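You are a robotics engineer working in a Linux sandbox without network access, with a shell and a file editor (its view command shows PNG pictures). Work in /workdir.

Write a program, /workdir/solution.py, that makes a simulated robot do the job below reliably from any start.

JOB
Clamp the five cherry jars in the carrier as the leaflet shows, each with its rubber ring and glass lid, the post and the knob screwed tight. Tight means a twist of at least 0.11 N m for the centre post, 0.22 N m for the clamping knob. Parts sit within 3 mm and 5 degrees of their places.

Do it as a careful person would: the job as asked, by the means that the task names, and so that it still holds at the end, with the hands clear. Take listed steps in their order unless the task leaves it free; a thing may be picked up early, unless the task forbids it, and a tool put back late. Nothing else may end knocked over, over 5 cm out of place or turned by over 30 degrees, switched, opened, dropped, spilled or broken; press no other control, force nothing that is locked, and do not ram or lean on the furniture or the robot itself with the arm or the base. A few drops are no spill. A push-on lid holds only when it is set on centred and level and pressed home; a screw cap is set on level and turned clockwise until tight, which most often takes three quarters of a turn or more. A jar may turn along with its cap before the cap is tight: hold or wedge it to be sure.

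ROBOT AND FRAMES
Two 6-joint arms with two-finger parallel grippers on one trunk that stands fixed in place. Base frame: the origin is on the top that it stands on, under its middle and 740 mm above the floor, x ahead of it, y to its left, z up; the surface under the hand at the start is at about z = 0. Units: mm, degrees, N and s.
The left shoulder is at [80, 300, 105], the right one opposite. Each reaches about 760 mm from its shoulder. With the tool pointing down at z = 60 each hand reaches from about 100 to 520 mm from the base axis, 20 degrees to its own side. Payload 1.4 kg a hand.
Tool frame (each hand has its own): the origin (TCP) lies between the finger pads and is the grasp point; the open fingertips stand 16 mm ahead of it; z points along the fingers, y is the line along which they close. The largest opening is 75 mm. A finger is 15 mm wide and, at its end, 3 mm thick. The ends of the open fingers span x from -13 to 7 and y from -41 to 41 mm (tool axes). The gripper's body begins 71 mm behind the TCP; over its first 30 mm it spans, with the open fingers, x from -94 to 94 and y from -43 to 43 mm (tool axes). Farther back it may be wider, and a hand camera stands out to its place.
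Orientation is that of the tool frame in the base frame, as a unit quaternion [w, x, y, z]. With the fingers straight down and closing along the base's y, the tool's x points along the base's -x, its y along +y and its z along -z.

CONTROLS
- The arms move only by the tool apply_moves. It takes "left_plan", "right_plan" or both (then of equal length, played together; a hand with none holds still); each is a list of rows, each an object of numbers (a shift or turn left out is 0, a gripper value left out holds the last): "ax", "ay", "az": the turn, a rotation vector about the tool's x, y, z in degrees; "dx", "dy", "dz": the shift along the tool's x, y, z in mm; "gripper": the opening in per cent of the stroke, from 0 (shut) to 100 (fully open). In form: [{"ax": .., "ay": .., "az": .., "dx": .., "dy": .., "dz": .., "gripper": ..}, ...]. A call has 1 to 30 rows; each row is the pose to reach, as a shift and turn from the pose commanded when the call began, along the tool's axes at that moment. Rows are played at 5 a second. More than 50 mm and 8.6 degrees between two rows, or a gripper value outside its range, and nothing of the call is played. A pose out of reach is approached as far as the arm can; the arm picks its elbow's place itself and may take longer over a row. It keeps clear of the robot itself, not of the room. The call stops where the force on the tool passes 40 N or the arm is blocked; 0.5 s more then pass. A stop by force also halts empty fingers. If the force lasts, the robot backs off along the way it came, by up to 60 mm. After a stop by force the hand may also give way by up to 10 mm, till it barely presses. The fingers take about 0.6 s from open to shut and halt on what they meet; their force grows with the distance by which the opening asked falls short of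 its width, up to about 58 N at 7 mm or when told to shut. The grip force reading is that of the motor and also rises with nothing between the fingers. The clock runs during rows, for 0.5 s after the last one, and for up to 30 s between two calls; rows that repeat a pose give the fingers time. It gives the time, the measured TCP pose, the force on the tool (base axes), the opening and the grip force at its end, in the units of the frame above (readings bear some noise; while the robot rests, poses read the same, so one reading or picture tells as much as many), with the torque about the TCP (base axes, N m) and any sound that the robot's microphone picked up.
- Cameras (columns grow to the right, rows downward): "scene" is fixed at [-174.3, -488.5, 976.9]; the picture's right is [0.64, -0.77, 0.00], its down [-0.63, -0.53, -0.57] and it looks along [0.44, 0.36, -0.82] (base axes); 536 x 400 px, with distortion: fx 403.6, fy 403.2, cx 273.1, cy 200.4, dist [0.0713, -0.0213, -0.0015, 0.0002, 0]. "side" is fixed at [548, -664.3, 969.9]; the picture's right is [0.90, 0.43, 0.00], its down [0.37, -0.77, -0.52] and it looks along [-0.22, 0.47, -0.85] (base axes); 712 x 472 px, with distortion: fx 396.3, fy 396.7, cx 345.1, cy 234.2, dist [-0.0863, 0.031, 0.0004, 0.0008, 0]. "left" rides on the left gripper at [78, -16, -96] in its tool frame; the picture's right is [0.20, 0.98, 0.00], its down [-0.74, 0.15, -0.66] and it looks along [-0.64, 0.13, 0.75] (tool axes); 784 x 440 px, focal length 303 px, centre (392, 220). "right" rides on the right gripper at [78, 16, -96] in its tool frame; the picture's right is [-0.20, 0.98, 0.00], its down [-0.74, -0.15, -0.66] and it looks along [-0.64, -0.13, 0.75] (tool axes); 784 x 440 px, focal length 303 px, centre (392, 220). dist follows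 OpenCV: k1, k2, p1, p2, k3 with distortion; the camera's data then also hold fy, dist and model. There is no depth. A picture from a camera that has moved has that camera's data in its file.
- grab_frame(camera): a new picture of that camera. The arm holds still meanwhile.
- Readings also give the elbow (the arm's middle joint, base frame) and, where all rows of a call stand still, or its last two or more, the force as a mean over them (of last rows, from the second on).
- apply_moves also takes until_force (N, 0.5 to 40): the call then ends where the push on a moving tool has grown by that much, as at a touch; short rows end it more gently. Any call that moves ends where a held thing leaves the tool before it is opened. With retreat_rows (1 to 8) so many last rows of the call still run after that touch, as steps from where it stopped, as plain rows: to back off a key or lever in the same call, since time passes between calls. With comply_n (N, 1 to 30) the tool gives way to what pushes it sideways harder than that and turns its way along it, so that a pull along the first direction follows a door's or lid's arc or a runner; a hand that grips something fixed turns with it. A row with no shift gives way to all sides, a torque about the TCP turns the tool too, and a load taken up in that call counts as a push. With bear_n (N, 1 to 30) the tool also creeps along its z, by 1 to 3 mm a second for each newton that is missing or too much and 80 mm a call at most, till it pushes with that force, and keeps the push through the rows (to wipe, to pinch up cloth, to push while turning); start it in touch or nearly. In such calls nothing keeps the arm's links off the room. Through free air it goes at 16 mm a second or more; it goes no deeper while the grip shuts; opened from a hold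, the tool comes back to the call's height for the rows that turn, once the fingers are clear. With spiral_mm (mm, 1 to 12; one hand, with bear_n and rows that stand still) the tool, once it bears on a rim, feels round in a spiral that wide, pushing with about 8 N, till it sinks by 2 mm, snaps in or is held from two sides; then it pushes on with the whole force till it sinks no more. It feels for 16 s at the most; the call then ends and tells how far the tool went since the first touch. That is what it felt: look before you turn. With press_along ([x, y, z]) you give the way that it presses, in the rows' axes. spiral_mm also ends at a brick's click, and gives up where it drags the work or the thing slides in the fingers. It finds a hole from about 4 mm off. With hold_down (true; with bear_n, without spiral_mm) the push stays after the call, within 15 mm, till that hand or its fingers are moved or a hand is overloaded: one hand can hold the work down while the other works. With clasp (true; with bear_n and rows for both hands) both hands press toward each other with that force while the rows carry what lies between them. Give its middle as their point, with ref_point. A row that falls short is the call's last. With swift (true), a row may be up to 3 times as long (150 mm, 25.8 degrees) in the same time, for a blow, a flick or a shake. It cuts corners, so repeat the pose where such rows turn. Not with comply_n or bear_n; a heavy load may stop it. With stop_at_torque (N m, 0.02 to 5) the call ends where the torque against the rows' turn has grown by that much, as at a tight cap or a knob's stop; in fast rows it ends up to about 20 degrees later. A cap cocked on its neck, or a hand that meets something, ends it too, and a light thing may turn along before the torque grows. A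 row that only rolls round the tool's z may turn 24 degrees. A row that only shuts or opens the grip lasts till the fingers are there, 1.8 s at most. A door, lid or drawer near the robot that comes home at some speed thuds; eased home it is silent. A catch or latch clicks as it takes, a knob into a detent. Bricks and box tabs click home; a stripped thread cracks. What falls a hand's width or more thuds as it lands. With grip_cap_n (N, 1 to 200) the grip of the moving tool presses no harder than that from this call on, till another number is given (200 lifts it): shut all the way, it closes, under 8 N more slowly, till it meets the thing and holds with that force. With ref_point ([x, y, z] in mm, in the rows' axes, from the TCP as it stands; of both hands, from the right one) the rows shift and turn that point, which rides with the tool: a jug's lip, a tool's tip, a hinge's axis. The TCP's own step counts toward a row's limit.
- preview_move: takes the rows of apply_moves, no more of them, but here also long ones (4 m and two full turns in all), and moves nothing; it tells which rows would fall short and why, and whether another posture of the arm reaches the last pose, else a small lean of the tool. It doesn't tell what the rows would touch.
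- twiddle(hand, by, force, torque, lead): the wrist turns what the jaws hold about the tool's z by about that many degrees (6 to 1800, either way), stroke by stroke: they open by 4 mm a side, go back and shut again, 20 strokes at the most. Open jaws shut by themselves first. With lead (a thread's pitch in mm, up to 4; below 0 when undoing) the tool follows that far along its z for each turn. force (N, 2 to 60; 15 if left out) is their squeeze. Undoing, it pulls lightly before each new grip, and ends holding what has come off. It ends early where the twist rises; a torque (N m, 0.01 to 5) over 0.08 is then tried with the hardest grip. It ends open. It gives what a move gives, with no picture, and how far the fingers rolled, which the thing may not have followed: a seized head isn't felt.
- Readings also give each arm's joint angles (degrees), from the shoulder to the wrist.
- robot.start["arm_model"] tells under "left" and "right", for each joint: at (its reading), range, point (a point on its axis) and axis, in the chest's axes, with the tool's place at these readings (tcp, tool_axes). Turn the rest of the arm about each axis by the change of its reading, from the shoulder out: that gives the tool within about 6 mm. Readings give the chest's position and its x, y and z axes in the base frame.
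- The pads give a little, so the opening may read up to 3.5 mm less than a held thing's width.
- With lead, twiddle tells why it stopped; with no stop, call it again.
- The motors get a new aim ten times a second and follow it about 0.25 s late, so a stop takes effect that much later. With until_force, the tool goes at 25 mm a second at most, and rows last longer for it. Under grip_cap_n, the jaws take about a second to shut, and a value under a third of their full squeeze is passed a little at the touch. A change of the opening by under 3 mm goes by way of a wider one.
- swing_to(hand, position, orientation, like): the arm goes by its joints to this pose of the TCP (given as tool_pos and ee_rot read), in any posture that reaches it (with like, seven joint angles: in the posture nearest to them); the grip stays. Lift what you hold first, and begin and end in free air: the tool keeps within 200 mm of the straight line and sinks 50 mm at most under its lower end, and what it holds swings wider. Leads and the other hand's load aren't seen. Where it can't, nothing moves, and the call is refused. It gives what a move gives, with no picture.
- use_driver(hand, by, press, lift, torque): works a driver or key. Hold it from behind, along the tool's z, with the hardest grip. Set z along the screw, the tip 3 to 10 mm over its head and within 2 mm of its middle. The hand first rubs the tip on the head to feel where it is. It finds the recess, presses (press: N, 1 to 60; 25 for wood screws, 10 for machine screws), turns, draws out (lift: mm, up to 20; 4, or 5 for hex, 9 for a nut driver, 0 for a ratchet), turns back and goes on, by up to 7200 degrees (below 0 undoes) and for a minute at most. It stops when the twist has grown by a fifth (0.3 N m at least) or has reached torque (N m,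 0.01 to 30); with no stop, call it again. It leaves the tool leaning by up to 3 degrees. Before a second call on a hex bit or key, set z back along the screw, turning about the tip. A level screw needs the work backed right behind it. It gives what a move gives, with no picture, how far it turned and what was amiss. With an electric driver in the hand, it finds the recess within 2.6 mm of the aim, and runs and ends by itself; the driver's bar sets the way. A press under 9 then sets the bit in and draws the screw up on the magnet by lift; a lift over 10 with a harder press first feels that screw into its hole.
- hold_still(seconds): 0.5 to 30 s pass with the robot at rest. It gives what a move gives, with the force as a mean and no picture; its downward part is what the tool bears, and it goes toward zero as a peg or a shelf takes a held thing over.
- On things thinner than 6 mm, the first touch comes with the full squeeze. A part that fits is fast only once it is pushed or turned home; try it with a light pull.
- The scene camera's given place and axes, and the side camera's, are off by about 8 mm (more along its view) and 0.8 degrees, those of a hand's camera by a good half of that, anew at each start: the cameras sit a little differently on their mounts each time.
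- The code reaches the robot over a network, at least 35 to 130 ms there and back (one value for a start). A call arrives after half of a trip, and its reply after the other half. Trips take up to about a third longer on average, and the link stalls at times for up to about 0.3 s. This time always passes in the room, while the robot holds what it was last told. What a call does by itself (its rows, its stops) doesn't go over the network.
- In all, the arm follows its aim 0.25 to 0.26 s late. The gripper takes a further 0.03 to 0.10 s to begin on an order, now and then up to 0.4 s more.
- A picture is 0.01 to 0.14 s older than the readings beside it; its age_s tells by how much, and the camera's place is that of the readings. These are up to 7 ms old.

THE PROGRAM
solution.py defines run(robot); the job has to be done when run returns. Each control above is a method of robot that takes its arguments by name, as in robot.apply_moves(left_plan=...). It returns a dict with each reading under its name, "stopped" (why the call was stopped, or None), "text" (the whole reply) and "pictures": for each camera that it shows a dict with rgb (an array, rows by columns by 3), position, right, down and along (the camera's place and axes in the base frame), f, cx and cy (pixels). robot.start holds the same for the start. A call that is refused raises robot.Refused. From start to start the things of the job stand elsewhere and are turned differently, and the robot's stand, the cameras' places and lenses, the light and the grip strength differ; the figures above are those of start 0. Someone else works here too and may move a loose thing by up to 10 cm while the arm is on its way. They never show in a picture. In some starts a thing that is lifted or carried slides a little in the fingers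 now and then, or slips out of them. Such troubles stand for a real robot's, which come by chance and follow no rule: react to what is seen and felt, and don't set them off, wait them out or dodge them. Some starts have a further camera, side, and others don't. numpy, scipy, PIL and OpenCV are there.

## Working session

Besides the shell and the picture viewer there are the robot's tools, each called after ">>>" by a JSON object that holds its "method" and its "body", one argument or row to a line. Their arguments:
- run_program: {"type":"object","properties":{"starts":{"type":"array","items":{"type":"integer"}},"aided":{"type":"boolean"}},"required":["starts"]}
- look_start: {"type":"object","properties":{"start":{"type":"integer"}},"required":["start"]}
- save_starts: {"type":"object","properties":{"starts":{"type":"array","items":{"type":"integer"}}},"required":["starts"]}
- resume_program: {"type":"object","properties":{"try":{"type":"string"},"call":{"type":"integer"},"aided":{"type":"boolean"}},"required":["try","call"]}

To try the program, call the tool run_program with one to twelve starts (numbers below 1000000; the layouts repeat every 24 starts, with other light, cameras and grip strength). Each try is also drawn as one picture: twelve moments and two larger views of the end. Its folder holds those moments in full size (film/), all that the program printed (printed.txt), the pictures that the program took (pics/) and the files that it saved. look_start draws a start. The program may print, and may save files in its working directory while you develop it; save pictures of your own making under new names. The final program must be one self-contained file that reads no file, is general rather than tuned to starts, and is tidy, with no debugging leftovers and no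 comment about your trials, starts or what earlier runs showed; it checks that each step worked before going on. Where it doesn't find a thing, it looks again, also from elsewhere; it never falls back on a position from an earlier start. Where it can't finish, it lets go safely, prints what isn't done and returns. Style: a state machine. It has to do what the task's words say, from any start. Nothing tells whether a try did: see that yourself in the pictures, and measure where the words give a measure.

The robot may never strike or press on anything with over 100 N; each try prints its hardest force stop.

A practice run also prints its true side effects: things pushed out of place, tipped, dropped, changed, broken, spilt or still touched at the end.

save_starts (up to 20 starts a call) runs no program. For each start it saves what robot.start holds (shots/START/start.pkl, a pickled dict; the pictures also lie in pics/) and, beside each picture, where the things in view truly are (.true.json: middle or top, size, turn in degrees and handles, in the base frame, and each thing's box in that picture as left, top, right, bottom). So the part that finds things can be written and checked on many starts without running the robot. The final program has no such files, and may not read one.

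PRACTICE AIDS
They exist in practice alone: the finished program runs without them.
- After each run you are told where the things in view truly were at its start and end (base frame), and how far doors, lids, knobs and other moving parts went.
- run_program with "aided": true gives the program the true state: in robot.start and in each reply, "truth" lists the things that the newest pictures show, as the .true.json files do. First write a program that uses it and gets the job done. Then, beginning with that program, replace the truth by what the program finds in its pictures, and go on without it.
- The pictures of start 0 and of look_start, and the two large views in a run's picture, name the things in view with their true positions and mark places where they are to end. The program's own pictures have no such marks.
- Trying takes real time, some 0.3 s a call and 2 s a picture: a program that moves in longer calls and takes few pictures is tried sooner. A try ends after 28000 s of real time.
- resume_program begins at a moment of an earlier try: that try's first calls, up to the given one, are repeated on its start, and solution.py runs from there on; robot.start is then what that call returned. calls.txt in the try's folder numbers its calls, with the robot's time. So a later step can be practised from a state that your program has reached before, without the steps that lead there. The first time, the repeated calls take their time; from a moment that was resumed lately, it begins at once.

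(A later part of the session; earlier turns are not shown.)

>>> {"method": "run_program", "body": {
  "starts": [0,33],
  "aided": true
}}

```text
start 0: the program ran to its end; ended at 137 s after 67 calls; force stops 0; side effects: pj post is still touched; picture: runs/013_start0/film.png
truly, at the start (base frame, mm): jar carrier middle [302.0, -48.0, 11.0], turned -80.0 degrees; cherry jar middle [366.0, 282.0, 38.0], turned 0.0 degrees; rubber ring middle [513.0, 394.0, 18.0], turned 176.0 degrees; glass lid middle [184.0, -499.0, 7.0], turned 73.0 degrees; cherry jar middle [248.0, 194.0, 38.0], turned 130.0 degrees; rubber ring middle [507.0, 314.0, 18.0], turned 176.0 degrees; glass lid middle [162.0, -372.0, 7.0], turned -24.0 degrees; cherry jar middle [692.0, 243.0, 38.0], turned -174.0 degrees; rubber ring middle [501.0, 234.0, 18.0], turned 176.0 degrees; glass lid middle [648.0, -426.0, 7.0], turned 36.0 degrees; cherry jar middle [180.0, 327.0, 38.0], turned -131.0 degrees; rubber ring middle [496.0, 154.0, 18.0], turned 176.0 degrees; glass lid middle [150.0, -226.0, 7.0], turned 71.0 degrees; cherry jar middle [196.0, 428.0, 38.0], turned 43.0 degrees; rubber ring middle [490.0, 75.0, 18.0], turned 176.0 degrees; glass lid middle [275.0, -353.0, 7.0], turned -73.0 degrees
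truly, at the end (base frame, mm): jar carrier middle [302.0, -48.0, 11.0], turned -80.0 degrees; cherry jar middle [366.0, 282.0, 38.0], turned 0.0 degrees; rubber ring middle [513.0, 394.0, 18.0], turned 176.0 degrees; glass lid middle [184.0, -499.0, 7.0], turned 73.0 degrees; cherry jar middle [248.0, 194.0, 38.0], turned 130.0 degrees; rubber ring middle [507.0, 314.0, 18.0], turned 176.0 degrees; glass lid middle [162.0, -372.0, 7.0], turned -24.0 degrees; cherry jar middle [692.0, 243.0, 38.0], turned -174.0 degrees; rubber ring middle [501.0, 234.0, 18.0], turned 176.0 degrees; glass lid middle [648.0, -426.0, 7.0], turned 36.0 degrees; cherry jar middle [180.0, 327.0, 38.0], turned -131.0 degrees; rubber ring middle [496.0, 154.0, 18.0], turned 176.0 degrees; glass lid middle [150.0, -226.0, 7.0], turned 71.0 degrees; cherry jar middle [196.0, 428.0, 38.0], turned 43.0 degrees; rubber ring middle [490.0, 75.0, 18.0], turned 176.0 degrees; glass lid middle [275.0, -353.0, 7.0], turned -73.0 degrees
Traceback (most recent call last):
  File "solution.py", line 1786, in launch
    try: job.run(state)
         ~~~~~~~^^^^^^^
  File "solution.py", line 1506, in run
    state = self.step(state)
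  File "solution.py", line 1779, in step
    return _step(s, state)
  File "solution.py", line 1509, in step
    return getattr(self, state.value)()
           ~~~~~~~~~~~~~~~~~~~~~~~~~~^^
  File "solution.py", line 1639, in seat
    raise Trouble(f"a {thing.kind} does not go on")
<run_path>.Trouble: a post does not go on

start 33: the program ran to its end; ended at 647 s after 417 calls; force stops 0; side effects: pj rest is still touched; pj ring is still touched; picture: runs/013_start33/film.png
truly, at the start (base frame, mm): jar carrier middle [325.0, 50.0, 11.0], turned -90.0 degrees; cherry jar middle [126.0, 168.0, 38.0], turned -33.0 degrees; rubber ring middle [467.0, 485.0, 18.0], turned -175.0 degrees; glass lid middle [288.0, -297.0, 7.0], turned 110.0 degrees; cherry jar middle [145.0, 6.0, 38.0], turned -73.0 degrees; rubber ring middle [474.0, 406.0, 18.0], turned -175.0 degrees; glass lid middle [240.0, -129.0, 7.0], turned -31.0 degrees; cherry jar middle [299.0, 470.0, 38.0], turned 126.0 degrees; rubber ring middle [480.0, 326.0, 18.0], turned -175.0 degrees; glass lid middle [255.0, -416.0, 7.0], turned -123.0 degrees; cherry jar middle [239.0, 221.0, 38.0], turned 130.0 degrees; rubber ring middle [487.0, 246.0, 18.0], turned -175.0 degrees; glass lid middle [363.0, -190.0, 7.0], turned -112.0 degrees; cherry jar middle [385.0, 255.0, 38.0], turned -19.0 degrees; rubber ring middle [493.0, 166.0, 18.0], turned -175.0 degrees; glass lid middle [530.0, -406.0, 7.0], turned 82.0 degrees
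truly, at the end (base frame, mm): jar carrier middle [327.0, 54.0, 11.0], turned -90.0 degrees; cherry jar middle [347.0, -10.0, 46.0], turned -63.0 degrees; rubber ring middle [469.0, 485.0, 18.0], turned -175.0 degrees; glass lid middle [288.0, -297.0, 7.0], turned 110.0 degrees; cherry jar middle [274.0, 14.0, 46.0], turned -153.0 degrees; rubber ring middle [475.0, 405.0, 18.0], turned -175.0 degrees; glass lid middle [240.0, -129.0, 7.0], turned -31.0 degrees; cherry jar middle [274.0, 92.0, 46.0], turned 40.0 degrees; rubber ring middle [481.0, 326.0, 18.0], turned -175.0 degrees; glass lid middle [255.0, -416.0, 7.0], turned -123.0 degrees; cherry jar middle [349.0, 129.0, 46.0], turned 180.0 degrees; rubber ring middle [488.0, 246.0, 18.0], turned -175.0 degrees; glass lid middle [363.0, -190.0, 7.0], turned -112.0 degrees; cherry jar middle [398.0, 65.0, 46.0], turned 107.0 degrees; rubber ring middle [494.0, 166.0, 18.0], turned -175.0 degrees; glass lid middle [530.0, -406.0, 7.0], turned 82.0 degrees
Traceback (most recent call last):
  File "solution.py", line 1786, in launch
    try: job.run(state)
         ~~~~~~~^^^^^^^
  File "solution.py", line 1506, in run
    state = self.step(state)
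  File "solution.py", line 1779, in step
    return _step(s, state)
  File "solution.py", line 1509, in step
    return getattr(self, state.value)()
           ~~~~~~~~~~~~~~~~~~~~~~~~~~^^
  File "solution.py", line 1599, in grasp
    raise Trouble(f"the fingers missed a {thing.kind}")
<run_path>.Trouble: the fingers missed a ring
```

```bash
cd /workdir; cut -c1-230 runs/013_start0/trace.txt | tail -22; cut -c1-200 runs/013_start33/trace.txt | sed -n '1,95p'
```

```text
  62 LOOK seen rel[-0.4 -0.1 11.8] tilt 0.2 yaw 51 cjjlp inhand[0.6 -0.0 -0.6 0.2 0.2 -2.6]
62 SEAT post  t=117 cpu=19
  63 3r rel[0.1 -0.3 8.5] tilt 0.4 yaw 50 F[1 -1 -1] Tz 0.05 gap 17.6/58  
  64 5r rel[0.9 -1.5 5.5] tilt 0.5 yaw 50 F[-0 0 8] Tz -0.01 gap 17.6/58  
  65 LOOK seen rel[-0.3 -1.4 7.3] tilt 0.5 yaw 50 cjjlp inhand[0.6 -0.0 -0.6 0.2 0.3 -2.7]
  66 3r rel[1.4 -1.5 6.3] tilt 1.0 yaw 50 F[-2 1 7] Tz 0.00 gap 17.6/58 bear_n spiral_mm press_along  the right tool went since the first touch: [0.3, -0.1, 0.0]
  67 LOOK seen rel[0.7 -1.7 7.2] tilt 1.1 yaw 50 cjlp inhand[0.5 -0.0 -0.6 0.1 0.2 -2.7]
Traceback (most recent call last):
  File "solution.py", line 1786, in launch
    try: job.run(state)
         ~~~~~~~^^^^^^^
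  File "solution.py", line 1506, in run
    state = self.step(state)
  File "solution.py", line 1779, in step
    return _step(s, state)
  File "solution.py", line 1509, in step
    return getattr(self, state.value)()
           ~~~~~~~~~~~~~~~~~~~~~~~~~~^^
  File "solution.py", line 1639, in seat
    raise Trouble(f"a {thing.kind} does not go on")
<run_path>.Trouble: a post does not go on

0 SURVEY   t=0 cpu=0
44 CHOOSE   t=80 cpu=16
44 APPROACH post right at [424 -398 7] pitch 0 -> [325 49 8] t=80 cpu=16
  45 16r hand[-35.3 -52.8 99.8 -0.3 -12.3 -35.7] F[-0 -2 0] Tz -0.01 gap 43.0/0  
  46 LOOK seen hand[-35.1 -54.1 100.3 -0.6 -12.3 -33.8] llskllwsp 
  47 14r hand[-0.8 0.8 40.3 0.2 0.0 -0.2] F[-0 -1 2] Tz -0.01 gap 43.0/0  
  48 LOOK seen hand[-0.4 -0.2 40.7 0.0 -0.1 0.5] lslllwsp 
48 GRASP post  t=103 cpu=17
  49 5r hand[-0.6 0.9 0.0 0.1 0.5 0.6] F[-1 -1 1] Tz 0.02 gap 43.0/0  
  50 LOOK seen hand[-0.5 0.1 0.4 -0.0 0.5 0.7] llllwsp 
  51 2r hand[-0.1 1.3 0.0 -0.2 0.5 0.8] F[-0 -1 2] Tz 0.03 gap 17.8/58  
  52 6r rel[97.4 -446.6 20.9] tilt 0.9 yaw -3 F[1 -0 -3] Tz 0.01 gap 17.8/58  
  53 LOOK seen rel[97.7 -446.0 21.2] tilt 0.8 yaw 2 llslllwsp inhand[0.7 0.1 -0.4 0.3 -0.4 -3.4]
53 CARRY post  t=109 cpu=17
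  54 21r rel[63.4 -45.9 75.3] tilt 7.8 yaw 63 F[-2 -2 -4] Tz -0.03 gap 17.8/58  
  55 LOOK seen rel[62.2 -45.6 75.5] tilt 7.9 yaw 63 cljjkrrrjrp inhand[0.7 0.2 -0.5 0.4 -0.5 -3.5]
  56 6r rel[1.2 -0.1 32.8] tilt 0.3 yaw 79 F[1 -0 -1] Tz 0.00 gap 17.8/58  
  57 LOOK seen rel[1.8 -0.9 32.8] tilt 0.4 yaw 79 cljjjp inhand[0.6 0.1 -0.4 0.4 -0.4 -3.5]
  58 4r rel[0.3 -0.1 10.4] tilt 0.4 yaw 79 F[3 3 -1] Tz 0.03 gap 17.8/58  
  59 3r rel[1.9 -0.1 11.2] tilt 0.1 yaw 79 F[-1 -0 -3] Tz -0.05 gap 17.8/58  
  60 3r rel[-0.2 -0.2 11.3] tilt 0.4 yaw 79 F[-0 1 -3] Tz -0.05 gap 17.8/59  
  61 LOOK seen rel[0.4 -1.3 10.8] tilt 0.4 yaw 79 cljjjp inhand[0.6 0.1 -0.3 0.3 -0.4 -3.6]
  62 3r rel[-0.1 -0.2 11.1] tilt 0.1 yaw 79 F[2 2 -2] Tz 0.01 gap 17.8/58  
  63 3r rel[0.2 1.5 12.7] tilt 0.3 yaw 79 F[-0 0 -2] Tz -0.01 gap 17.8/58  
  64 3r rel[-0.4 0.4 12.8] tilt 0.2 yaw 79 F[1 2 -1] Tz 0.01 gap 17.8/58  
  65 3r rel[0.2 -0.5 12.3] tilt 0.0 yaw 79 F[0 -0 -2] Tz 0.04 gap 17.8/58  
  66 LOOK seen rel[-0.1 -0.7 13.1] tilt 0.2 yaw 79 cljjjjp inhand[0.5 0.1 -0.2 0.3 -0.4 -3.6]
  67 3r rel[-0.5 1.3 12.5] tilt 0.5 yaw 79 F[-2 -3 -3] Tz -0.04 gap 17.8/58  
  68 3r rel[-1.5 -0.3 10.1] tilt 0.5 yaw 79 F[0 -1 -2] Tz 0.00 gap 17.8/58  
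  69 3r rel[-0.1 0.3 12.1] tilt 0.0 yaw 79 F[1 1 -0] Tz 0.04 gap 17.8/58  
  70 LOOK seen rel[-0.2 -0.5 11.8] tilt 0.0 yaw 79 cljjjjp inhand[0.4 0.1 -0.1 0.3 -0.4 -3.6]
70 SEAT post  t=130 cpu=19
  71 3r rel[-0.7 0.5 8.9] tilt 0.1 yaw 79 F[-0 0 -2] Tz 0.01 gap 17.8/58  
  72 5r rel[0.6 -0.1 3.7] tilt 0.3 yaw 79 F[2 3 3] Tz 0.04 gap 17.8/59  
72 SCREW post  t=134 cpu=19
  73 13r rel[1.1 -0.9 4.0] tilt 0.5 yaw 1 F[-3 -3 -2] Tz 0.02 gap 17.8/58 stop_at_torque  
  74 LOOK seen rel[0.3 -0.4 4.0] tilt 0.6 yaw 1 cjrrjp inhand[0.5 0.1 -0.2 0.3 -0.4 -3.7]
  75 2r rel[1.5 1.1 3.5] tilt 0.8 yaw 1 F[1 1 0] Tz 0.01 gap 27.8/0  
  76 10r rel[1.7 0.0 3.4] tilt 0.2 yaw 60 F[2 5 1] Tz -0.02 gap 27.8/0  
  77 3r rel[0.5 -1.4 3.2] tilt 0.3 yaw 61 F[2 2 1] Tz -0.01 gap 27.8/0  
  78 3r rel[-0.0 -0.1 3.7] tilt 0.3 yaw 61 F[1 1 -1] Tz 0.01 gap 27.8/0  
  79 2r rel[-0.1 0.9 3.8] tilt 0.5 yaw 61 F[-1 -2 -0] Tz 0.02 gap 18.0/18  
  80 11r rel[0.8 2.6 4.4] tilt 0.4 yaw 1 F[4 6 2] Tz 0.00 gap 18.0/19 stop_at_torque  
  81 LOOK seen rel[0.2 0.5 4.1] tilt 0.4 yaw 1 crrp inhand[-0.5 0.1 -0.0 0.0 -0.4 -4.0]
  82 2r rel[-1.4 -0.7 3.1] tilt 0.1 yaw 1 F[2 3 2] Tz 0.01 gap 27.0/0  
  83 10r rel[-3.1 0.4 3.4] tilt 0.5 yaw 61 F[1 -1 0] Tz -0.07 gap 27.0/0  
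  84 3r rel[-0.9 -0.1 4.2] tilt 0.2 yaw 62 F[1 4 2] Tz 0.00 gap 27.0/0  
  85 2r rel[1.6 2.8 5.0] tilt 0.8 yaw 62 F[-1 -3 -0] Tz -0.01 gap 18.0/17  
  86 10r rel[1.0 1.5 5.1] tilt 0.3 yaw 9 F[-2 -4 1] Tz 0.05 gap 18.0/16 stop_at_torque  
  87 LOOK seen rel[0.0 0.6 4.4] tilt 0.7 yaw 9 crrp inhand[0.3 0.1 1.3 -0.3 -0.9 -3.9]
  88 2r rel[-0.5 0.1 3.0] tilt 0.6 yaw 9 F[2 4 1] Tz 0.05 gap 27.0/0  
  89 10r rel[-1.1 -2.0 3.3] tilt 1.3 yaw 67 F[2 3 1] Tz 0.00 gap 27.0/0  
  90 3r rel[-1.5 -1.7 3.9] tilt 0.6 yaw 69 F[2 4 2] Tz -0.01 gap 27.0/0  
  91 3r rel[-0.6 1.3 4.9] tilt 0.5 yaw 69 F[-3 -4 -0] Tz -0.03 gap 27.0/0  
  92 3r rel[-0.8 0.4 4.6] tilt 0.5 yaw 69 F[-0 -0 0] Tz -0.01 gap 27.0/0  
  93 2r rel[0.4 2.4 2.9] tilt 0.4 yaw 68 F[2 3 1] Tz -0.02 gap 18.0/18  
  94 12r rel[0.0 1.4 2.3] tilt 0.5 yaw 3 F[-2 -4 0] Tz 0.06 gap 18.0/18 stop_at_torque  
  95 LOOK seen rel[-0.0 0.6 3.4] tilt 0.3 yaw 3 crrp inhand[0.1 0.0 0.9 -0.2 -0.3 -3.5]
  96 2r rel[-1.1 -0.3 3.6] tilt 0.1 yaw 3 F[-0 -0 0] Tz 0.03 gap 27.0/0  
  97 10r rel[-0.4 -2.9 0.1] tilt 1.3 yaw 62 F[3 3 1] Tz -0.04 gap 27.0/0  
  98 3r rel[-1.2 -1.7 1.1] tilt 0.7 yaw 62 F[3 4 1] Tz -0.02 gap 27.0/0  
  99 3r rel[-0.5 -1.2 2.0] tilt 0.5 yaw 62 F[-1 -1 -0] Tz 0.02 gap 27.0/0  
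  100 2r rel[0.7 2.9 2.6] tilt 0.5 yaw 62 F[2 3 0] Tz -0.01 gap 18.0/18  
  101 10r rel[0.2 0.9 2.3] tilt 0.2 yaw 9 F[-3 -4 -0] Tz 0.03 gap 18.0/17 stop_at_torque  
  102 LOOK seen rel[0.0 0.5 3.0] tilt 0.5 yaw 9 crrp inhand[0.2 0.1 0.5 -0.1 -0.6 -3.8]
  103 2r rel[-2.0 -1.4 1.4] tilt 0.3 yaw 9 F[2 3 1] Tz 0.00 gap 27.0/0  
  104 10r rel[-0.8 -1.3 1.5] tilt 1.1 yaw 68 F[2 2 1] Tz -0.02 gap 27.0/0  
  105 2r rel[1.1 1.9 2.2] tilt 0.0 yaw 68 F[3 4 2] Tz -0.03 gap 18.0/18  
  106 11r rel[-0.8 1.0 2.1] tilt 0.2 yaw 9 F[-1 -4 1] Tz 0.04 gap 18.0/18 stop_at_torque  
  107 LOOK seen rel[0.1 0.6 2.7] tilt 0.3 yaw 9 crrp inhand[-0.7 -0.0 0.1 -0.2 -0.6 -4.0]
  108 2r rel[-1.7 -0.2 3.0] tilt 0.4 yaw 8 F[-2 -4 -1] Tz 0.01 gap 27.0/0  
  109 10r rel[-1.5 -1.7 -0.1] tilt 0.9 yaw 68 F[2 2 1] Tz -0.02 gap 27.0/0  
  110 3r rel[-1.5 -1.1 2.6] tilt 0.3 yaw 68 F[1 -0 -1] Tz 0.00 gap 27.0/0  
  111 3r rel[-1.7 -0.1 2.9] tilt 0.2 yaw 68 F[0 1 -1] Tz 0.00 gap 27.0/0  
  112 2r rel[-0.9 3.3 2.7] tilt 0.6 yaw 69 F[-1 -1 -0] Tz -0.02 gap 18.0/16  
  113 11r rel[-0.1 2.1 2.2] tilt 0.4 yaw 9 F[-4 -5 0] Tz 0.08 gap 18.0/17 stop_at_torque  
  114 LOOK seen rel[0.0 0.7 2.5] tilt 0.3 yaw 10 crrp inhand[0.5 0.0 0.6 0.1 -0.5 -4.2]
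  115 2r rel[-0.8 -0.1 1.2] tilt 0.0 yaw 10 F[1 2 1] Tz 0.01 gap 27.0/0  
  116 10r rel[-0.9 -1.4 2.4] tilt 0.6 yaw 69 F[2 3 1] Tz 0.00 gap 27.0/0  
  117 2r rel[0.5 2.4 2.6] tilt 0.2 yaw 69 F[2 4 -1] Tz -0.03 gap 18.0/17  
  118 11r rel[0.6 0.3 2.2] tilt 0.2 yaw 10 F[-3 -3 0] Tz 0.05 gap 18.0/16 stop_at_torque  
  119 LOOK seen rel[0.0 0.3 2.8] tilt 0.6 yaw 10 crrrp inhand[0.5 0.1 0.4 0.0 -0.7 -4.0]
  120 2r rel[-1.8 -2.0 3.5] tilt 0.2 yaw 10 F[-3 -3 -2] Tz 0.05 gap 27.0/0  
  121 10r rel[-0.4 -1.9 0.6] tilt 0.5 yaw 68 F[3 4 1] Tz -0.03 gap 27.0/0  
  122 3r rel[-0.5 -1.0 1.2] tilt 0.3 yaw 69 F[1 0 -0] Tz -0.01 gap 27.0/0  
  123 2r rel[1.3 2.5 2.6] tilt 0.4 yaw 69 F[3 4 2] Tz 0.02 gap 18.0/16  
  124 11r rel[0.6 -0.5 2.2] tilt 0.2 yaw 10 F[-3 -4 0] Tz 0.05 gap 18.0/17 stop_at_torque  
  125 LOOK seen rel[-0.0 0.2 2.6] tilt 0.6 yaw 11 crrrp inhand[-0.5 0.1 0.3 -0.0 -0.9 -4.3]
  126 2r rel[-1.4 -0.0 1.3] tilt 0.3 yaw 11 F[1 3 0] Tz 0.02 gap 27.0/0  
  127 10r rel[-3.5 -0.9 2.0] tilt 0.9 yaw 69 F[2 3 0] Tz -0.03 gap 27.0/0  
  128 3r rel[-2.1 -0.3 1.9] tilt 0.7 yaw 70 F[1 2 0] Tz -0.03 gap 27.0/0  
  129 2r rel[0.1 2.8 2.3] tilt 0.8 yaw 70 F[-1 -2 0] Tz 0.01 gap 18.0/18  
  130 11r rel[-0.1 1.6 2.5] tilt 0.1 yaw 12 F[-2 -4 -0] Tz 0.04 gap 18.0/17 stop_at_torque  
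  131 LOOK seen rel[0.1 0.5 2.3] tilt 0.4 yaw 12 crrrp inhand[-0.0 0.1 0.8 0.0 -1.1 -4.2]
  132 2r rel[-0.8 0.9 2.9] tilt 0.2 yaw 12 F[0 -0 1] Tz 0.00 gap 27.0/0  
```

```bash
cd /workdir && cut -c1-170 runs/013_start33/trace.txt | awk '$1>=170 || !($1+0)' | grep -v '^ *$' | sed -n '1,400p' | grep -n '' | awk -F: 'NR<=400' | cut -d: -f2- | grep -v "stop_at_torque  $" | awk '$1>=195' | sed -n '1,135p'; grep -c . runs/013_start33/trace.txt
```

```text
  195 2r rel[0.5 2.9 -0.5] tilt 0.6 yaw 60 F[2 4 2] Tz -0.06 gap 18.0/16  
  197 LOOK seen rel[-0.1 -0.2 -0.5] tilt 0.7 yaw 7 crrp inhand[-1.0 0.0 0.3 0.0 0.1 -4.1]
  198 2r rel[-0.4 -0.6 -0.7] tilt 0.8 yaw 7 F[-2 -4 -1] Tz -0.01 gap 27.0/0  
  199 10r rel[-1.3 -1.5 -1.7] tilt 0.7 yaw 65 F[4 4 0] Tz -0.02 gap 27.0/0  
  200 3r rel[-0.6 1.2 0.8] tilt 0.6 yaw 66 F[-2 -3 -2] Tz -0.01 gap 27.0/0  
  201 3r rel[-1.6 -0.5 -1.4] tilt 0.7 yaw 66 F[2 2 0] Tz -0.02 gap 27.0/0  
  202 2r rel[0.5 2.3 -1.2] tilt 0.7 yaw 66 F[-1 -3 0] Tz -0.01 gap 18.0/16  
  204 LOOK seen rel[0.1 -0.2 -1.0] tilt 0.7 yaw 2 crrp inhand[-1.1 -0.1 0.3 -0.3 0.3 -4.2]
  205 2r rel[-1.7 -0.9 -1.4] tilt 1.2 yaw 2 F[-2 -3 -1] Tz 0.03 gap 27.0/0  
  206 10r rel[-2.6 -1.3 -3.6] tilt 0.8 yaw 60 F[3 3 1] Tz -0.04 gap 27.0/0  
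  207 3r rel[-1.7 0.5 -1.3] tilt 0.8 yaw 60 F[-0 -1 -0] Tz 0.00 gap 27.0/0  
  208 3r rel[-1.2 -1.9 -2.4] tilt 1.1 yaw 61 F[-1 -0 -1] Tz -0.02 gap 27.0/0  
  209 3r rel[0.3 -0.3 -1.1] tilt 0.9 yaw 61 F[0 -0 -0] Tz 0.07 gap 27.0/0  
  210 3r rel[-0.8 -0.3 -2.4] tilt 0.9 yaw 61 F[2 2 1] Tz -0.01 gap 27.0/0  
  211 2r rel[0.6 2.3 -2.2] tilt 1.0 yaw 61 F[-1 -4 0] Tz 0.08 gap 18.0/18  
  213 LOOK seen rel[-0.1 -0.5 -1.7] tilt 1.3 yaw 1 crrp inhand[-1.6 -0.1 0.2 -0.1 0.6 -4.1]
  214 2r rel[-0.4 0.0 -2.6] tilt 1.4 yaw 1 F[2 3 2] Tz -0.05 gap 27.0/0  
  215 10r rel[-1.2 -1.0 -2.6] tilt 1.0 yaw 62 F[2 1 -0] Tz -0.03 gap 27.0/0  
  216 3r rel[-1.3 -0.9 -2.6] tilt 1.0 yaw 62 F[1 2 0] Tz -0.04 gap 27.0/0  
  217 3r rel[-1.1 0.7 -2.0] tilt 1.1 yaw 62 F[1 -1 -1] Tz 0.05 gap 27.0/0  
  218 2r rel[0.8 3.1 -1.5] tilt 1.1 yaw 62 F[-1 -2 -0] Tz -0.01 gap 18.0/17  
  220 LOOK seen rel[0.1 -0.4 -1.7] tilt 1.1 yaw 3 crrp inhand[-1.4 -0.2 0.8 -0.6 0.5 -4.2]
  221 2r rel[-2.9 -2.2 -3.6] tilt 1.8 yaw 3 F[3 3 2] Tz 0.04 gap 27.0/0  
  222 10r rel[-1.9 -0.6 -1.4] tilt 1.3 yaw 62 F[2 3 1] Tz 0.01 gap 27.0/0  
  223 2r rel[0.1 2.8 -1.1] tilt 0.9 yaw 62 F[2 3 2] Tz -0.02 gap 18.0/17  
  224 11r rel[0.1 3.4 -0.8] tilt 1.0 yaw 2 F[-2 -4 -1] Tz -0.01 gap 18.0/17 stop_at_torque STOP stopped in row 11 (right hand): the torque grew by the amount asked; the c
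  225 LOOK seen rel[-0.1 -0.4 -0.5] tilt 0.7 yaw 2 crrp inhand[-0.3 0.1 1.0 -0.3 0.3 -4.0]
225 RELEASE post  t=384 cpu=27
  226 2r rel[1.1 2.4 -0.5] tilt 0.4 yaw 2 F[-3 -4 -2] Tz -0.01 gap 27.0/0  
  227 5r rel[1.1 2.4 -0.5] tilt 0.4 yaw 2 F[2 2 -0] Tz 0.02 gap 27.0/0  right hand out of reach, approached as far as the arm can: row 2 (row 2: joint 4 at its end (1 is 
227 CHECK post  t=387 cpu=27
  228 LOOK seen rel[0.2 1.4 -1.0] tilt 1.3 yaw 1 crrp 
228 CHOOSE   t=387 cpu=27
  229 30r rel[0.0 0.0 0.0] tilt 0.0 yaw 1 F[2 -1 2] Tz 0.02 gap 27.0/0  
  230 4r rel[0.0 0.0 0.0] tilt 0.0 yaw 1 F[0 -1 2] Tz 0.00 gap 27.0/0  
230 APPROACH jar left at [299 469 0] pitch 0 -> [271 89 8] t=398 cpu=30
  231 12r hand[-14.1 29.4 143.7 5.5 -18.0 45.6] F[-1 -0 -0] Tz 0.02 gap 75.0/0  
  232 LOOK seen hand[-14.0 28.6 143.7 5.4 -17.9 45.6] jrrj 
  233 9r hand[-2.5 1.7 63.9 0.1 0.2 0.2] F[1 1 1] Tz 0.01 gap 75.0/0  
  234 LOOK seen hand[-2.4 1.8 63.7 0.1 0.0 0.2] jrrrjrrj 
234 GRASP jar  t=404 cpu=31
  235 7r hand[-1.4 -2.0 -0.5 0.2 0.2 -0.6] F[1 1 1] Tz -0.04 gap 75.0/0  
  236 3r hand[0.1 -0.1 -1.2 -0.2 0.2 -0.1] F[-1 -2 0] Tz 0.03 gap 75.0/0  
  237 LOOK seen hand[0.9 -0.1 0.7 -0.2 0.1 -0.3] rj 
  238 3r hand[0.0 1.0 0.8 -0.2 0.2 -0.2] F[-1 -1 0] Tz -0.01 gap 75.0/0  
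  239 3r hand[0.2 -0.1 -0.8 -0.0 -0.1 0.2] F[2 2 -0] Tz -0.03 gap 75.0/0  
  240 2r hand[0.4 -0.6 -1.0 -0.1 -0.2 0.2] F[0 0 0] Tz 0.00 gap 55.5/35  
  241 6r rel[199.8 -322.7 12.8] tilt 0.6 yaw -144 F[0 -0 -3] Tz -0.01 gap 55.5/35  
  242 LOOK seen rel[198.9 -322.2 12.0] tilt 1.4 yaw -144 jrrj inhand[1.0 0.8 -1.2 0.9 -1.2 0.2]
242 CARRY jar  t=415 cpu=31
  243 17r rel[5.9 -85.7 75.2] tilt 0.8 yaw 145 F[1 0 -2] Tz -0.04 gap 55.5/35  
  244 LOOK UNSEEN rel[4.9 -82.0 74.3] tilt 0.9 yaw 145 csjP inhand[1.0 0.8 -1.2 0.9 -1.2 0.2]
  245 6r rel[1.5 -0.7 39.6] tilt 0.3 yaw 130 F[-0 0 -1] Tz -0.03 gap 55.5/35  
  246 LOOK UNSEEN rel[0.4 -0.7 39.6] tilt 0.3 yaw 130 cP inhand[1.0 0.8 -1.2 0.9 -1.2 0.2]
  247 4r rel[0.3 -1.4 20.7] tilt 0.3 yaw 130 F[-1 0 -1] Tz 0.00 gap 55.5/35  
  248 3r rel[-0.4 -0.6 19.3] tilt 0.2 yaw 130 F[1 -2 -2] Tz 0.03 gap 55.5/35  
  249 3r rel[-1.5 0.6 21.0] tilt 0.1 yaw 129 F[0 1 -3] Tz 0.04 gap 55.5/34  
  250 3r rel[0.7 0.1 19.5] tilt 0.1 yaw 129 F[2 -2 -3] Tz 0.01 gap 55.5/34  
  251 LOOK UNSEEN rel[0.0 0.3 19.0] tilt 0.2 yaw 129 ckP inhand[1.0 0.8 -1.2 0.9 -1.2 0.2]
251 SEAT jar  t=427 cpu=33
  252 3r rel[0.8 -0.5 16.1] tilt 0.0 yaw 129 F[-0 0 -1] Tz 0.00 gap 55.5/35  
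  253 5r rel[0.4 -0.6 11.7] tilt 0.0 yaw 130 F[0 -1 -1] Tz -0.02 gap 55.5/35  
  254 5r rel[0.7 -0.4 -1.2] tilt 0.1 yaw 130 F[-0 -0 -2] Tz -0.03 gap 55.5/34  
  255 LOOK UNSEEN rel[-0.0 0.7 -1.0] tilt 0.1 yaw 129 ckP inhand[1.0 0.8 -1.2 0.9 -1.2 0.2]
255 RELEASE jar  t=432 cpu=33
  256 2r rel[-1.2 0.0 -0.3] tilt 0.5 yaw 130 F[2 -1 0] Tz -0.01 gap 65.5/0  
  257 7r rel[-1.2 0.0 -0.3] tilt 0.5 yaw 130 F[-0 0 -0] Tz 0.03 gap 65.5/0  
257 CHECK jar  t=436 cpu=33
  258 LOOK seen rel[-1.4 -0.1 -1.8] tilt 0.3 yaw 130 cjkjP 
258 CHOOSE   t=436 cpu=33
258 APPROACH jar left at [385 255 0] pitch 0 -> [390 50 8] t=436 cpu=35
  259 15r hand[-66.7 10.0 90.7 12.0 7.0 -47.8] F[1 -2 1] Tz -0.01 gap 75.0/0  
  260 LOOK seen hand[-66.0 8.7 91.5 12.1 6.6 -48.0] cjrrrjJjP 
  261 10r hand[-3.5 2.4 63.2 -0.1 0.2 0.3] F[-1 0 -1] Tz 0.02 gap 75.0/0  
  262 LOOK seen hand[-6.3 7.3 62.5 -0.0 0.3 -0.0] ckrrrjrP 
262 GRASP jar  t=445 cpu=36
  263 7r hand[2.2 0.7 0.2 -0.1 0.1 0.2] F[-0 0 1] Tz -0.01 gap 75.0/0  
  264 3r hand[-1.0 -0.1 -2.9 -0.1 0.2 0.2] F[2 -0 -0] Tz -0.04 gap 75.0/0  
  265 LOOK seen hand[-1.2 1.3 -0.3 -0.1 0.3 0.2] ckrrrjrP 
  266 3r hand[-1.2 -0.7 0.8 0.1 -0.2 0.0] F[-0 0 -1] Tz 0.01 gap 75.0/0  
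  267 3r hand[1.3 -0.6 1.0 -0.0 -0.4 0.2] F[-2 0 0] Tz -0.05 gap 75.0/0  
  268 3r hand[-0.4 -0.1 -0.2 0.0 0.1 -0.0] F[-0 0 -1] Tz 0.04 gap 75.0/0  
  269 2r hand[0.2 1.1 -0.5 -0.1 0.2 0.1] F[-3 -0 0] Tz 0.03 gap 55.0/35  
  270 6r rel[0.3 196.0 13.1] tilt 6.2 yaw 0 F[-1 -0 -3] Tz 0.05 gap 55.0/34  
  271 LOOK UNSEEN rel[1.3 193.9 12.6] tilt 6.4 yaw -0 ckrrrP inhand[4.7 0.7 -0.2 0.9 -5.9 0.3]
271 CARRY jar  t=457 cpu=37
  272 25r rel[-0.9 95.4 77.3] tilt 1.0 yaw 108 F[-3 1 -2] Tz -0.02 gap 55.0/35  
  273 LOOK UNSEEN rel[-0.5 95.0 77.6] tilt 1.2 yaw 108 crrrrj inhand[4.7 0.7 -0.2 0.9 -5.9 0.3]
  274 6r rel[-0.4 -0.2 41.6] tilt 0.2 yaw 108 F[0 -0 -2] Tz 0.01 gap 55.0/35  
  275 LOOK UNSEEN rel[-0.8 -1.6 41.0] tilt 0.3 yaw 108 crrrjP inhand[4.7 0.7 -0.2 0.9 -5.9 0.3]
  276 4r rel[-0.6 1.2 20.5] tilt 0.2 yaw 108 F[-2 1 -2] Tz -0.01 gap 55.0/35  
  277 3r rel[0.3 0.4 19.1] tilt 0.3 yaw 108 F[-2 1 -3] Tz 0.02 gap 55.0/34  
  278 3r rel[0.8 -1.4 20.0] tilt 0.2 yaw 108 F[-0 1 -3] Tz 0.04 gap 55.0/35  
  279 3r rel[-0.9 0.7 19.3] tilt 0.2 yaw 108 F[2 -1 -3] Tz 0.01 gap 55.0/35  
  280 LOOK UNSEEN rel[-0.7 -0.5 18.2] tilt 0.2 yaw 108 crrJjP inhand[4.7 0.7 -0.2 0.9 -5.9 0.3]
  281 3r rel[0.5 0.2 20.8] tilt 0.1 yaw 108 F[-1 -1 -4] Tz 0.03 gap 55.0/35  
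  282 3r rel[-0.1 -0.1 20.1] tilt 0.1 yaw 108 F[2 -1 -2] Tz 0.00 gap 55.0/35  
  283 LOOK UNSEEN rel[0.4 -1.1 20.1] tilt 0.1 yaw 108 crrJjP inhand[4.7 0.7 -0.2 0.9 -5.9 0.3]
  284 3r rel[-0.6 0.9 19.5] tilt 0.2 yaw 108 F[3 0 -2] Tz 0.03 gap 55.0/34  
  285 3r rel[-0.6 0.5 20.5] tilt 0.3 yaw 108 F[-0 -1 -4] Tz 0.03 gap 55.0/35  
  286 3r rel[1.2 0.2 21.6] tilt 0.4 yaw 108 F[-3 1 -3] Tz 0.03 gap 55.0/35  
  287 3r rel[0.1 -0.4 20.2] tilt 0.3 yaw 108 F[1 0 -2] Tz -0.01 gap 55.0/35  
  288 LOOK UNSEEN rel[1.4 -0.4 20.2] tilt 0.4 yaw 108 crrJjP inhand[4.7 0.7 -0.2 0.9 -5.9 0.3]
288 SEAT jar  t=480 cpu=39
  289 4r rel[-0.6 2.0 15.9] tilt 0.4 yaw 108 F[1 0 -1] Tz 0.00 gap 55.0/35  
  290 5r rel[-1.5 0.3 10.4] tilt 0.3 yaw 108 F[3 0 3] Tz 0.01 gap 55.0/35  
  291 5r rel[-3.3 -1.4 8.3] tilt 1.4 yaw 108 F[4 4 17] Tz -0.08 gap 55.0/34  
  292 LOOK UNSEEN rel[-2.1 -2.0 10.2] tilt 1.4 yaw 109 crrJjP inhand[4.7 0.7 -0.2 0.9 -5.9 0.3]
292 RELEASE jar  t=485 cpu=39
  293 2r rel[-1.2 -3.2 3.9] tilt 1.2 yaw 108 F[-0 -0 0] Tz 0.00 gap 65.0/0  
  294 7r rel[-1.2 -3.2 3.9] tilt 1.2 yaw 108 F[-1 1 -2] Tz 0.01 gap 65.0/0  
294 CHECK jar  t=489 cpu=39
  295 LOOK UNSEEN rel[-1.2 -3.2 3.9] tilt 1.2 yaw 108 crrrJjP 
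295 CHOOSE   t=489 cpu=39
295 APPROACH jar left at [237 220 0] pitch 0 -> [345 113 8] t=489 cpu=41
  296 11r hand[35.7 -35.8 119.5 -1.8 0.9 13.0] F[1 -1 1] Tz 0.01 gap 75.0/0  
  297 LOOK seen hand[34.7 -37.7 120.3 -1.7 0.8 12.8] crrrrJjP 
  298 5r hand[-0.0 1.4 62.3 0.4 0.6 0.0] F[2 1 0] Tz 0.02 gap 75.0/0  
  299 LOOK seen hand[-0.3 0.5 62.5 0.4 0.5 0.1] crrrjP 
299 GRASP jar  t=496 cpu=42
  300 7r hand[1.3 3.3 0.6 -0.0 -0.2 -0.1] F[0 -1 1] Tz 0.00 gap 75.0/0  
  301 3r hand[-0.7 0.6 -0.4 0.1 -0.1 -0.1] F[-2 1 -0] Tz -0.03 gap 75.0/0  
  302 LOOK UNSEEN hand[0.0 -0.4 -0.6 -0.0 -0.3 0.0] cr 
  303 2r hand[-0.3 -0.3 -0.9 0.2 -0.0 -0.1] F[-2 1 1] Tz 0.00 gap 55.2/39  
  304 6r rel[67.4 133.2 15.5] tilt 0.3 yaw -72 F[1 0 -4] Tz 0.00 gap 55.2/39  
  305 LOOK seen rel[69.8 125.4 11.0] tilt 5.1 yaw -72 crrj inhand[-3.5 0.6 3.4 0.7 -4.6 -0.1]
305 CARRY jar  t=503 cpu=42
  306 13r rel[59.4 65.2 44.0] tilt 0.7 yaw -34 F[1 -1 -2] Tz 0.01 gap 55.2/38  
  307 LOOK seen rel[58.3 64.1 43.9] tilt 1.0 yaw -34 crrrj inhand[-3.7 0.6 3.6 0.6 -4.8 -0.1]
  308 9r rel[2.4 3.9 39.3] tilt 0.5 yaw -7 F[-3 1 -4] Tz -0.01 gap 55.2/39  
  309 LOOK UNSEEN rel[2.8 3.4 39.4] tilt 0.4 yaw -7 crrP inhand[-3.7 0.6 3.6 0.6 -4.8 -0.1]
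  310 4r rel[1.2 1.7 20.7] tilt 0.4 yaw -7 F[0 1 -2] Tz -0.01 gap 55.2/38  
  311 3r rel[-1.2 0.0 19.5] tilt 0.1 yaw -7 F[-2 1 -3] Tz -0.01 gap 55.2/39  
  312 3r rel[-0.4 -0.1 19.6] tilt 0.1 yaw -7 F[0 0 -2] Tz 0.01 gap 55.2/38  
  313 LOOK UNSEEN rel[-1.0 -0.6 19.7] tilt 0.1 yaw -7 rrP inhand[-3.7 0.6 3.6 0.6 -4.8 -0.1]
434
```

```bash
cd /workdir && timeout 200 python dev/show.py 013_start33 237,242,251,258,265,271,283,295r 1 "(190,0,594,400)"; cut -c1-170 runs/013_start33/trace.txt | tail -32 | head -20
```

```text
['0237', '0242', '0251', '0258', '0265', '0271', '0283', '0295']
  406 LOOK UNSEEN rel[1.1 0.6 0.7] tilt 0.4 yaw 65 lkllwsP inhand[-0.5 0.5 4.5 0.3 0.3 -0.0]
406 RELEASE jar  t=630 cpu=56
  407 2r rel[-0.0 0.3 0.7] tilt 0.4 yaw 65 F[0 -2 -0] Tz 0.01 gap 65.0/0  
  408 7r rel[-0.0 0.3 0.7] tilt 0.4 yaw 65 F[-0 0 -1] Tz -0.02 gap 65.0/0  
408 CHECK jar  t=633 cpu=56
  409 LOOK UNSEEN rel[-0.0 0.3 0.7] tilt 0.4 yaw 65 llkllwsP 
409 CHOOSE   t=633 cpu=56
409 APPROACH ring left at [491 244 16] pitch 0 -> [272 90 73] t=633 cpu=58
  410 10r hand[-50.4 -75.8 82.5 -0.0 -0.4 -11.0] F[-2 1 -1] Tz -0.02 gap 75.0/0  
  411 LOOK UNSEEN hand[-49.1 -75.7 82.8 -0.0 -0.3 -11.0] lJJkrJP 
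  412 5r hand[-0.1 -0.7 41.0 0.1 0.1 -0.1] F[-3 2 -1] Tz 0.00 gap 75.0/0  
  413 LOOK seen hand[0.6 -1.6 41.1 0.2 0.1 -0.2] rrr 
413 GRASP ring  t=641 cpu=59
  414 5r hand[0.6 1.0 0.2 -0.1 -0.4 0.1] F[2 -1 1] Tz 0.06 gap 75.0/0  
  415 LOOK seen hand[1.2 -0.5 -0.0 -0.1 -0.3 -0.1] rrr 
  416 3r hand[-0.7 0.0 -0.7 0.2 -0.0 -0.2] F[0 -0 -0] Tz 0.01 gap 75.0/0  
  417 2r hand[0.0 -0.2 -0.7 0.2 -0.0 -0.2] F[1 -1 1] Tz 0.02 gap 51.5/2  
Traceback (most recent call last):
  File "solution.py", line 1786, in launch
    try: job.run(state)
```

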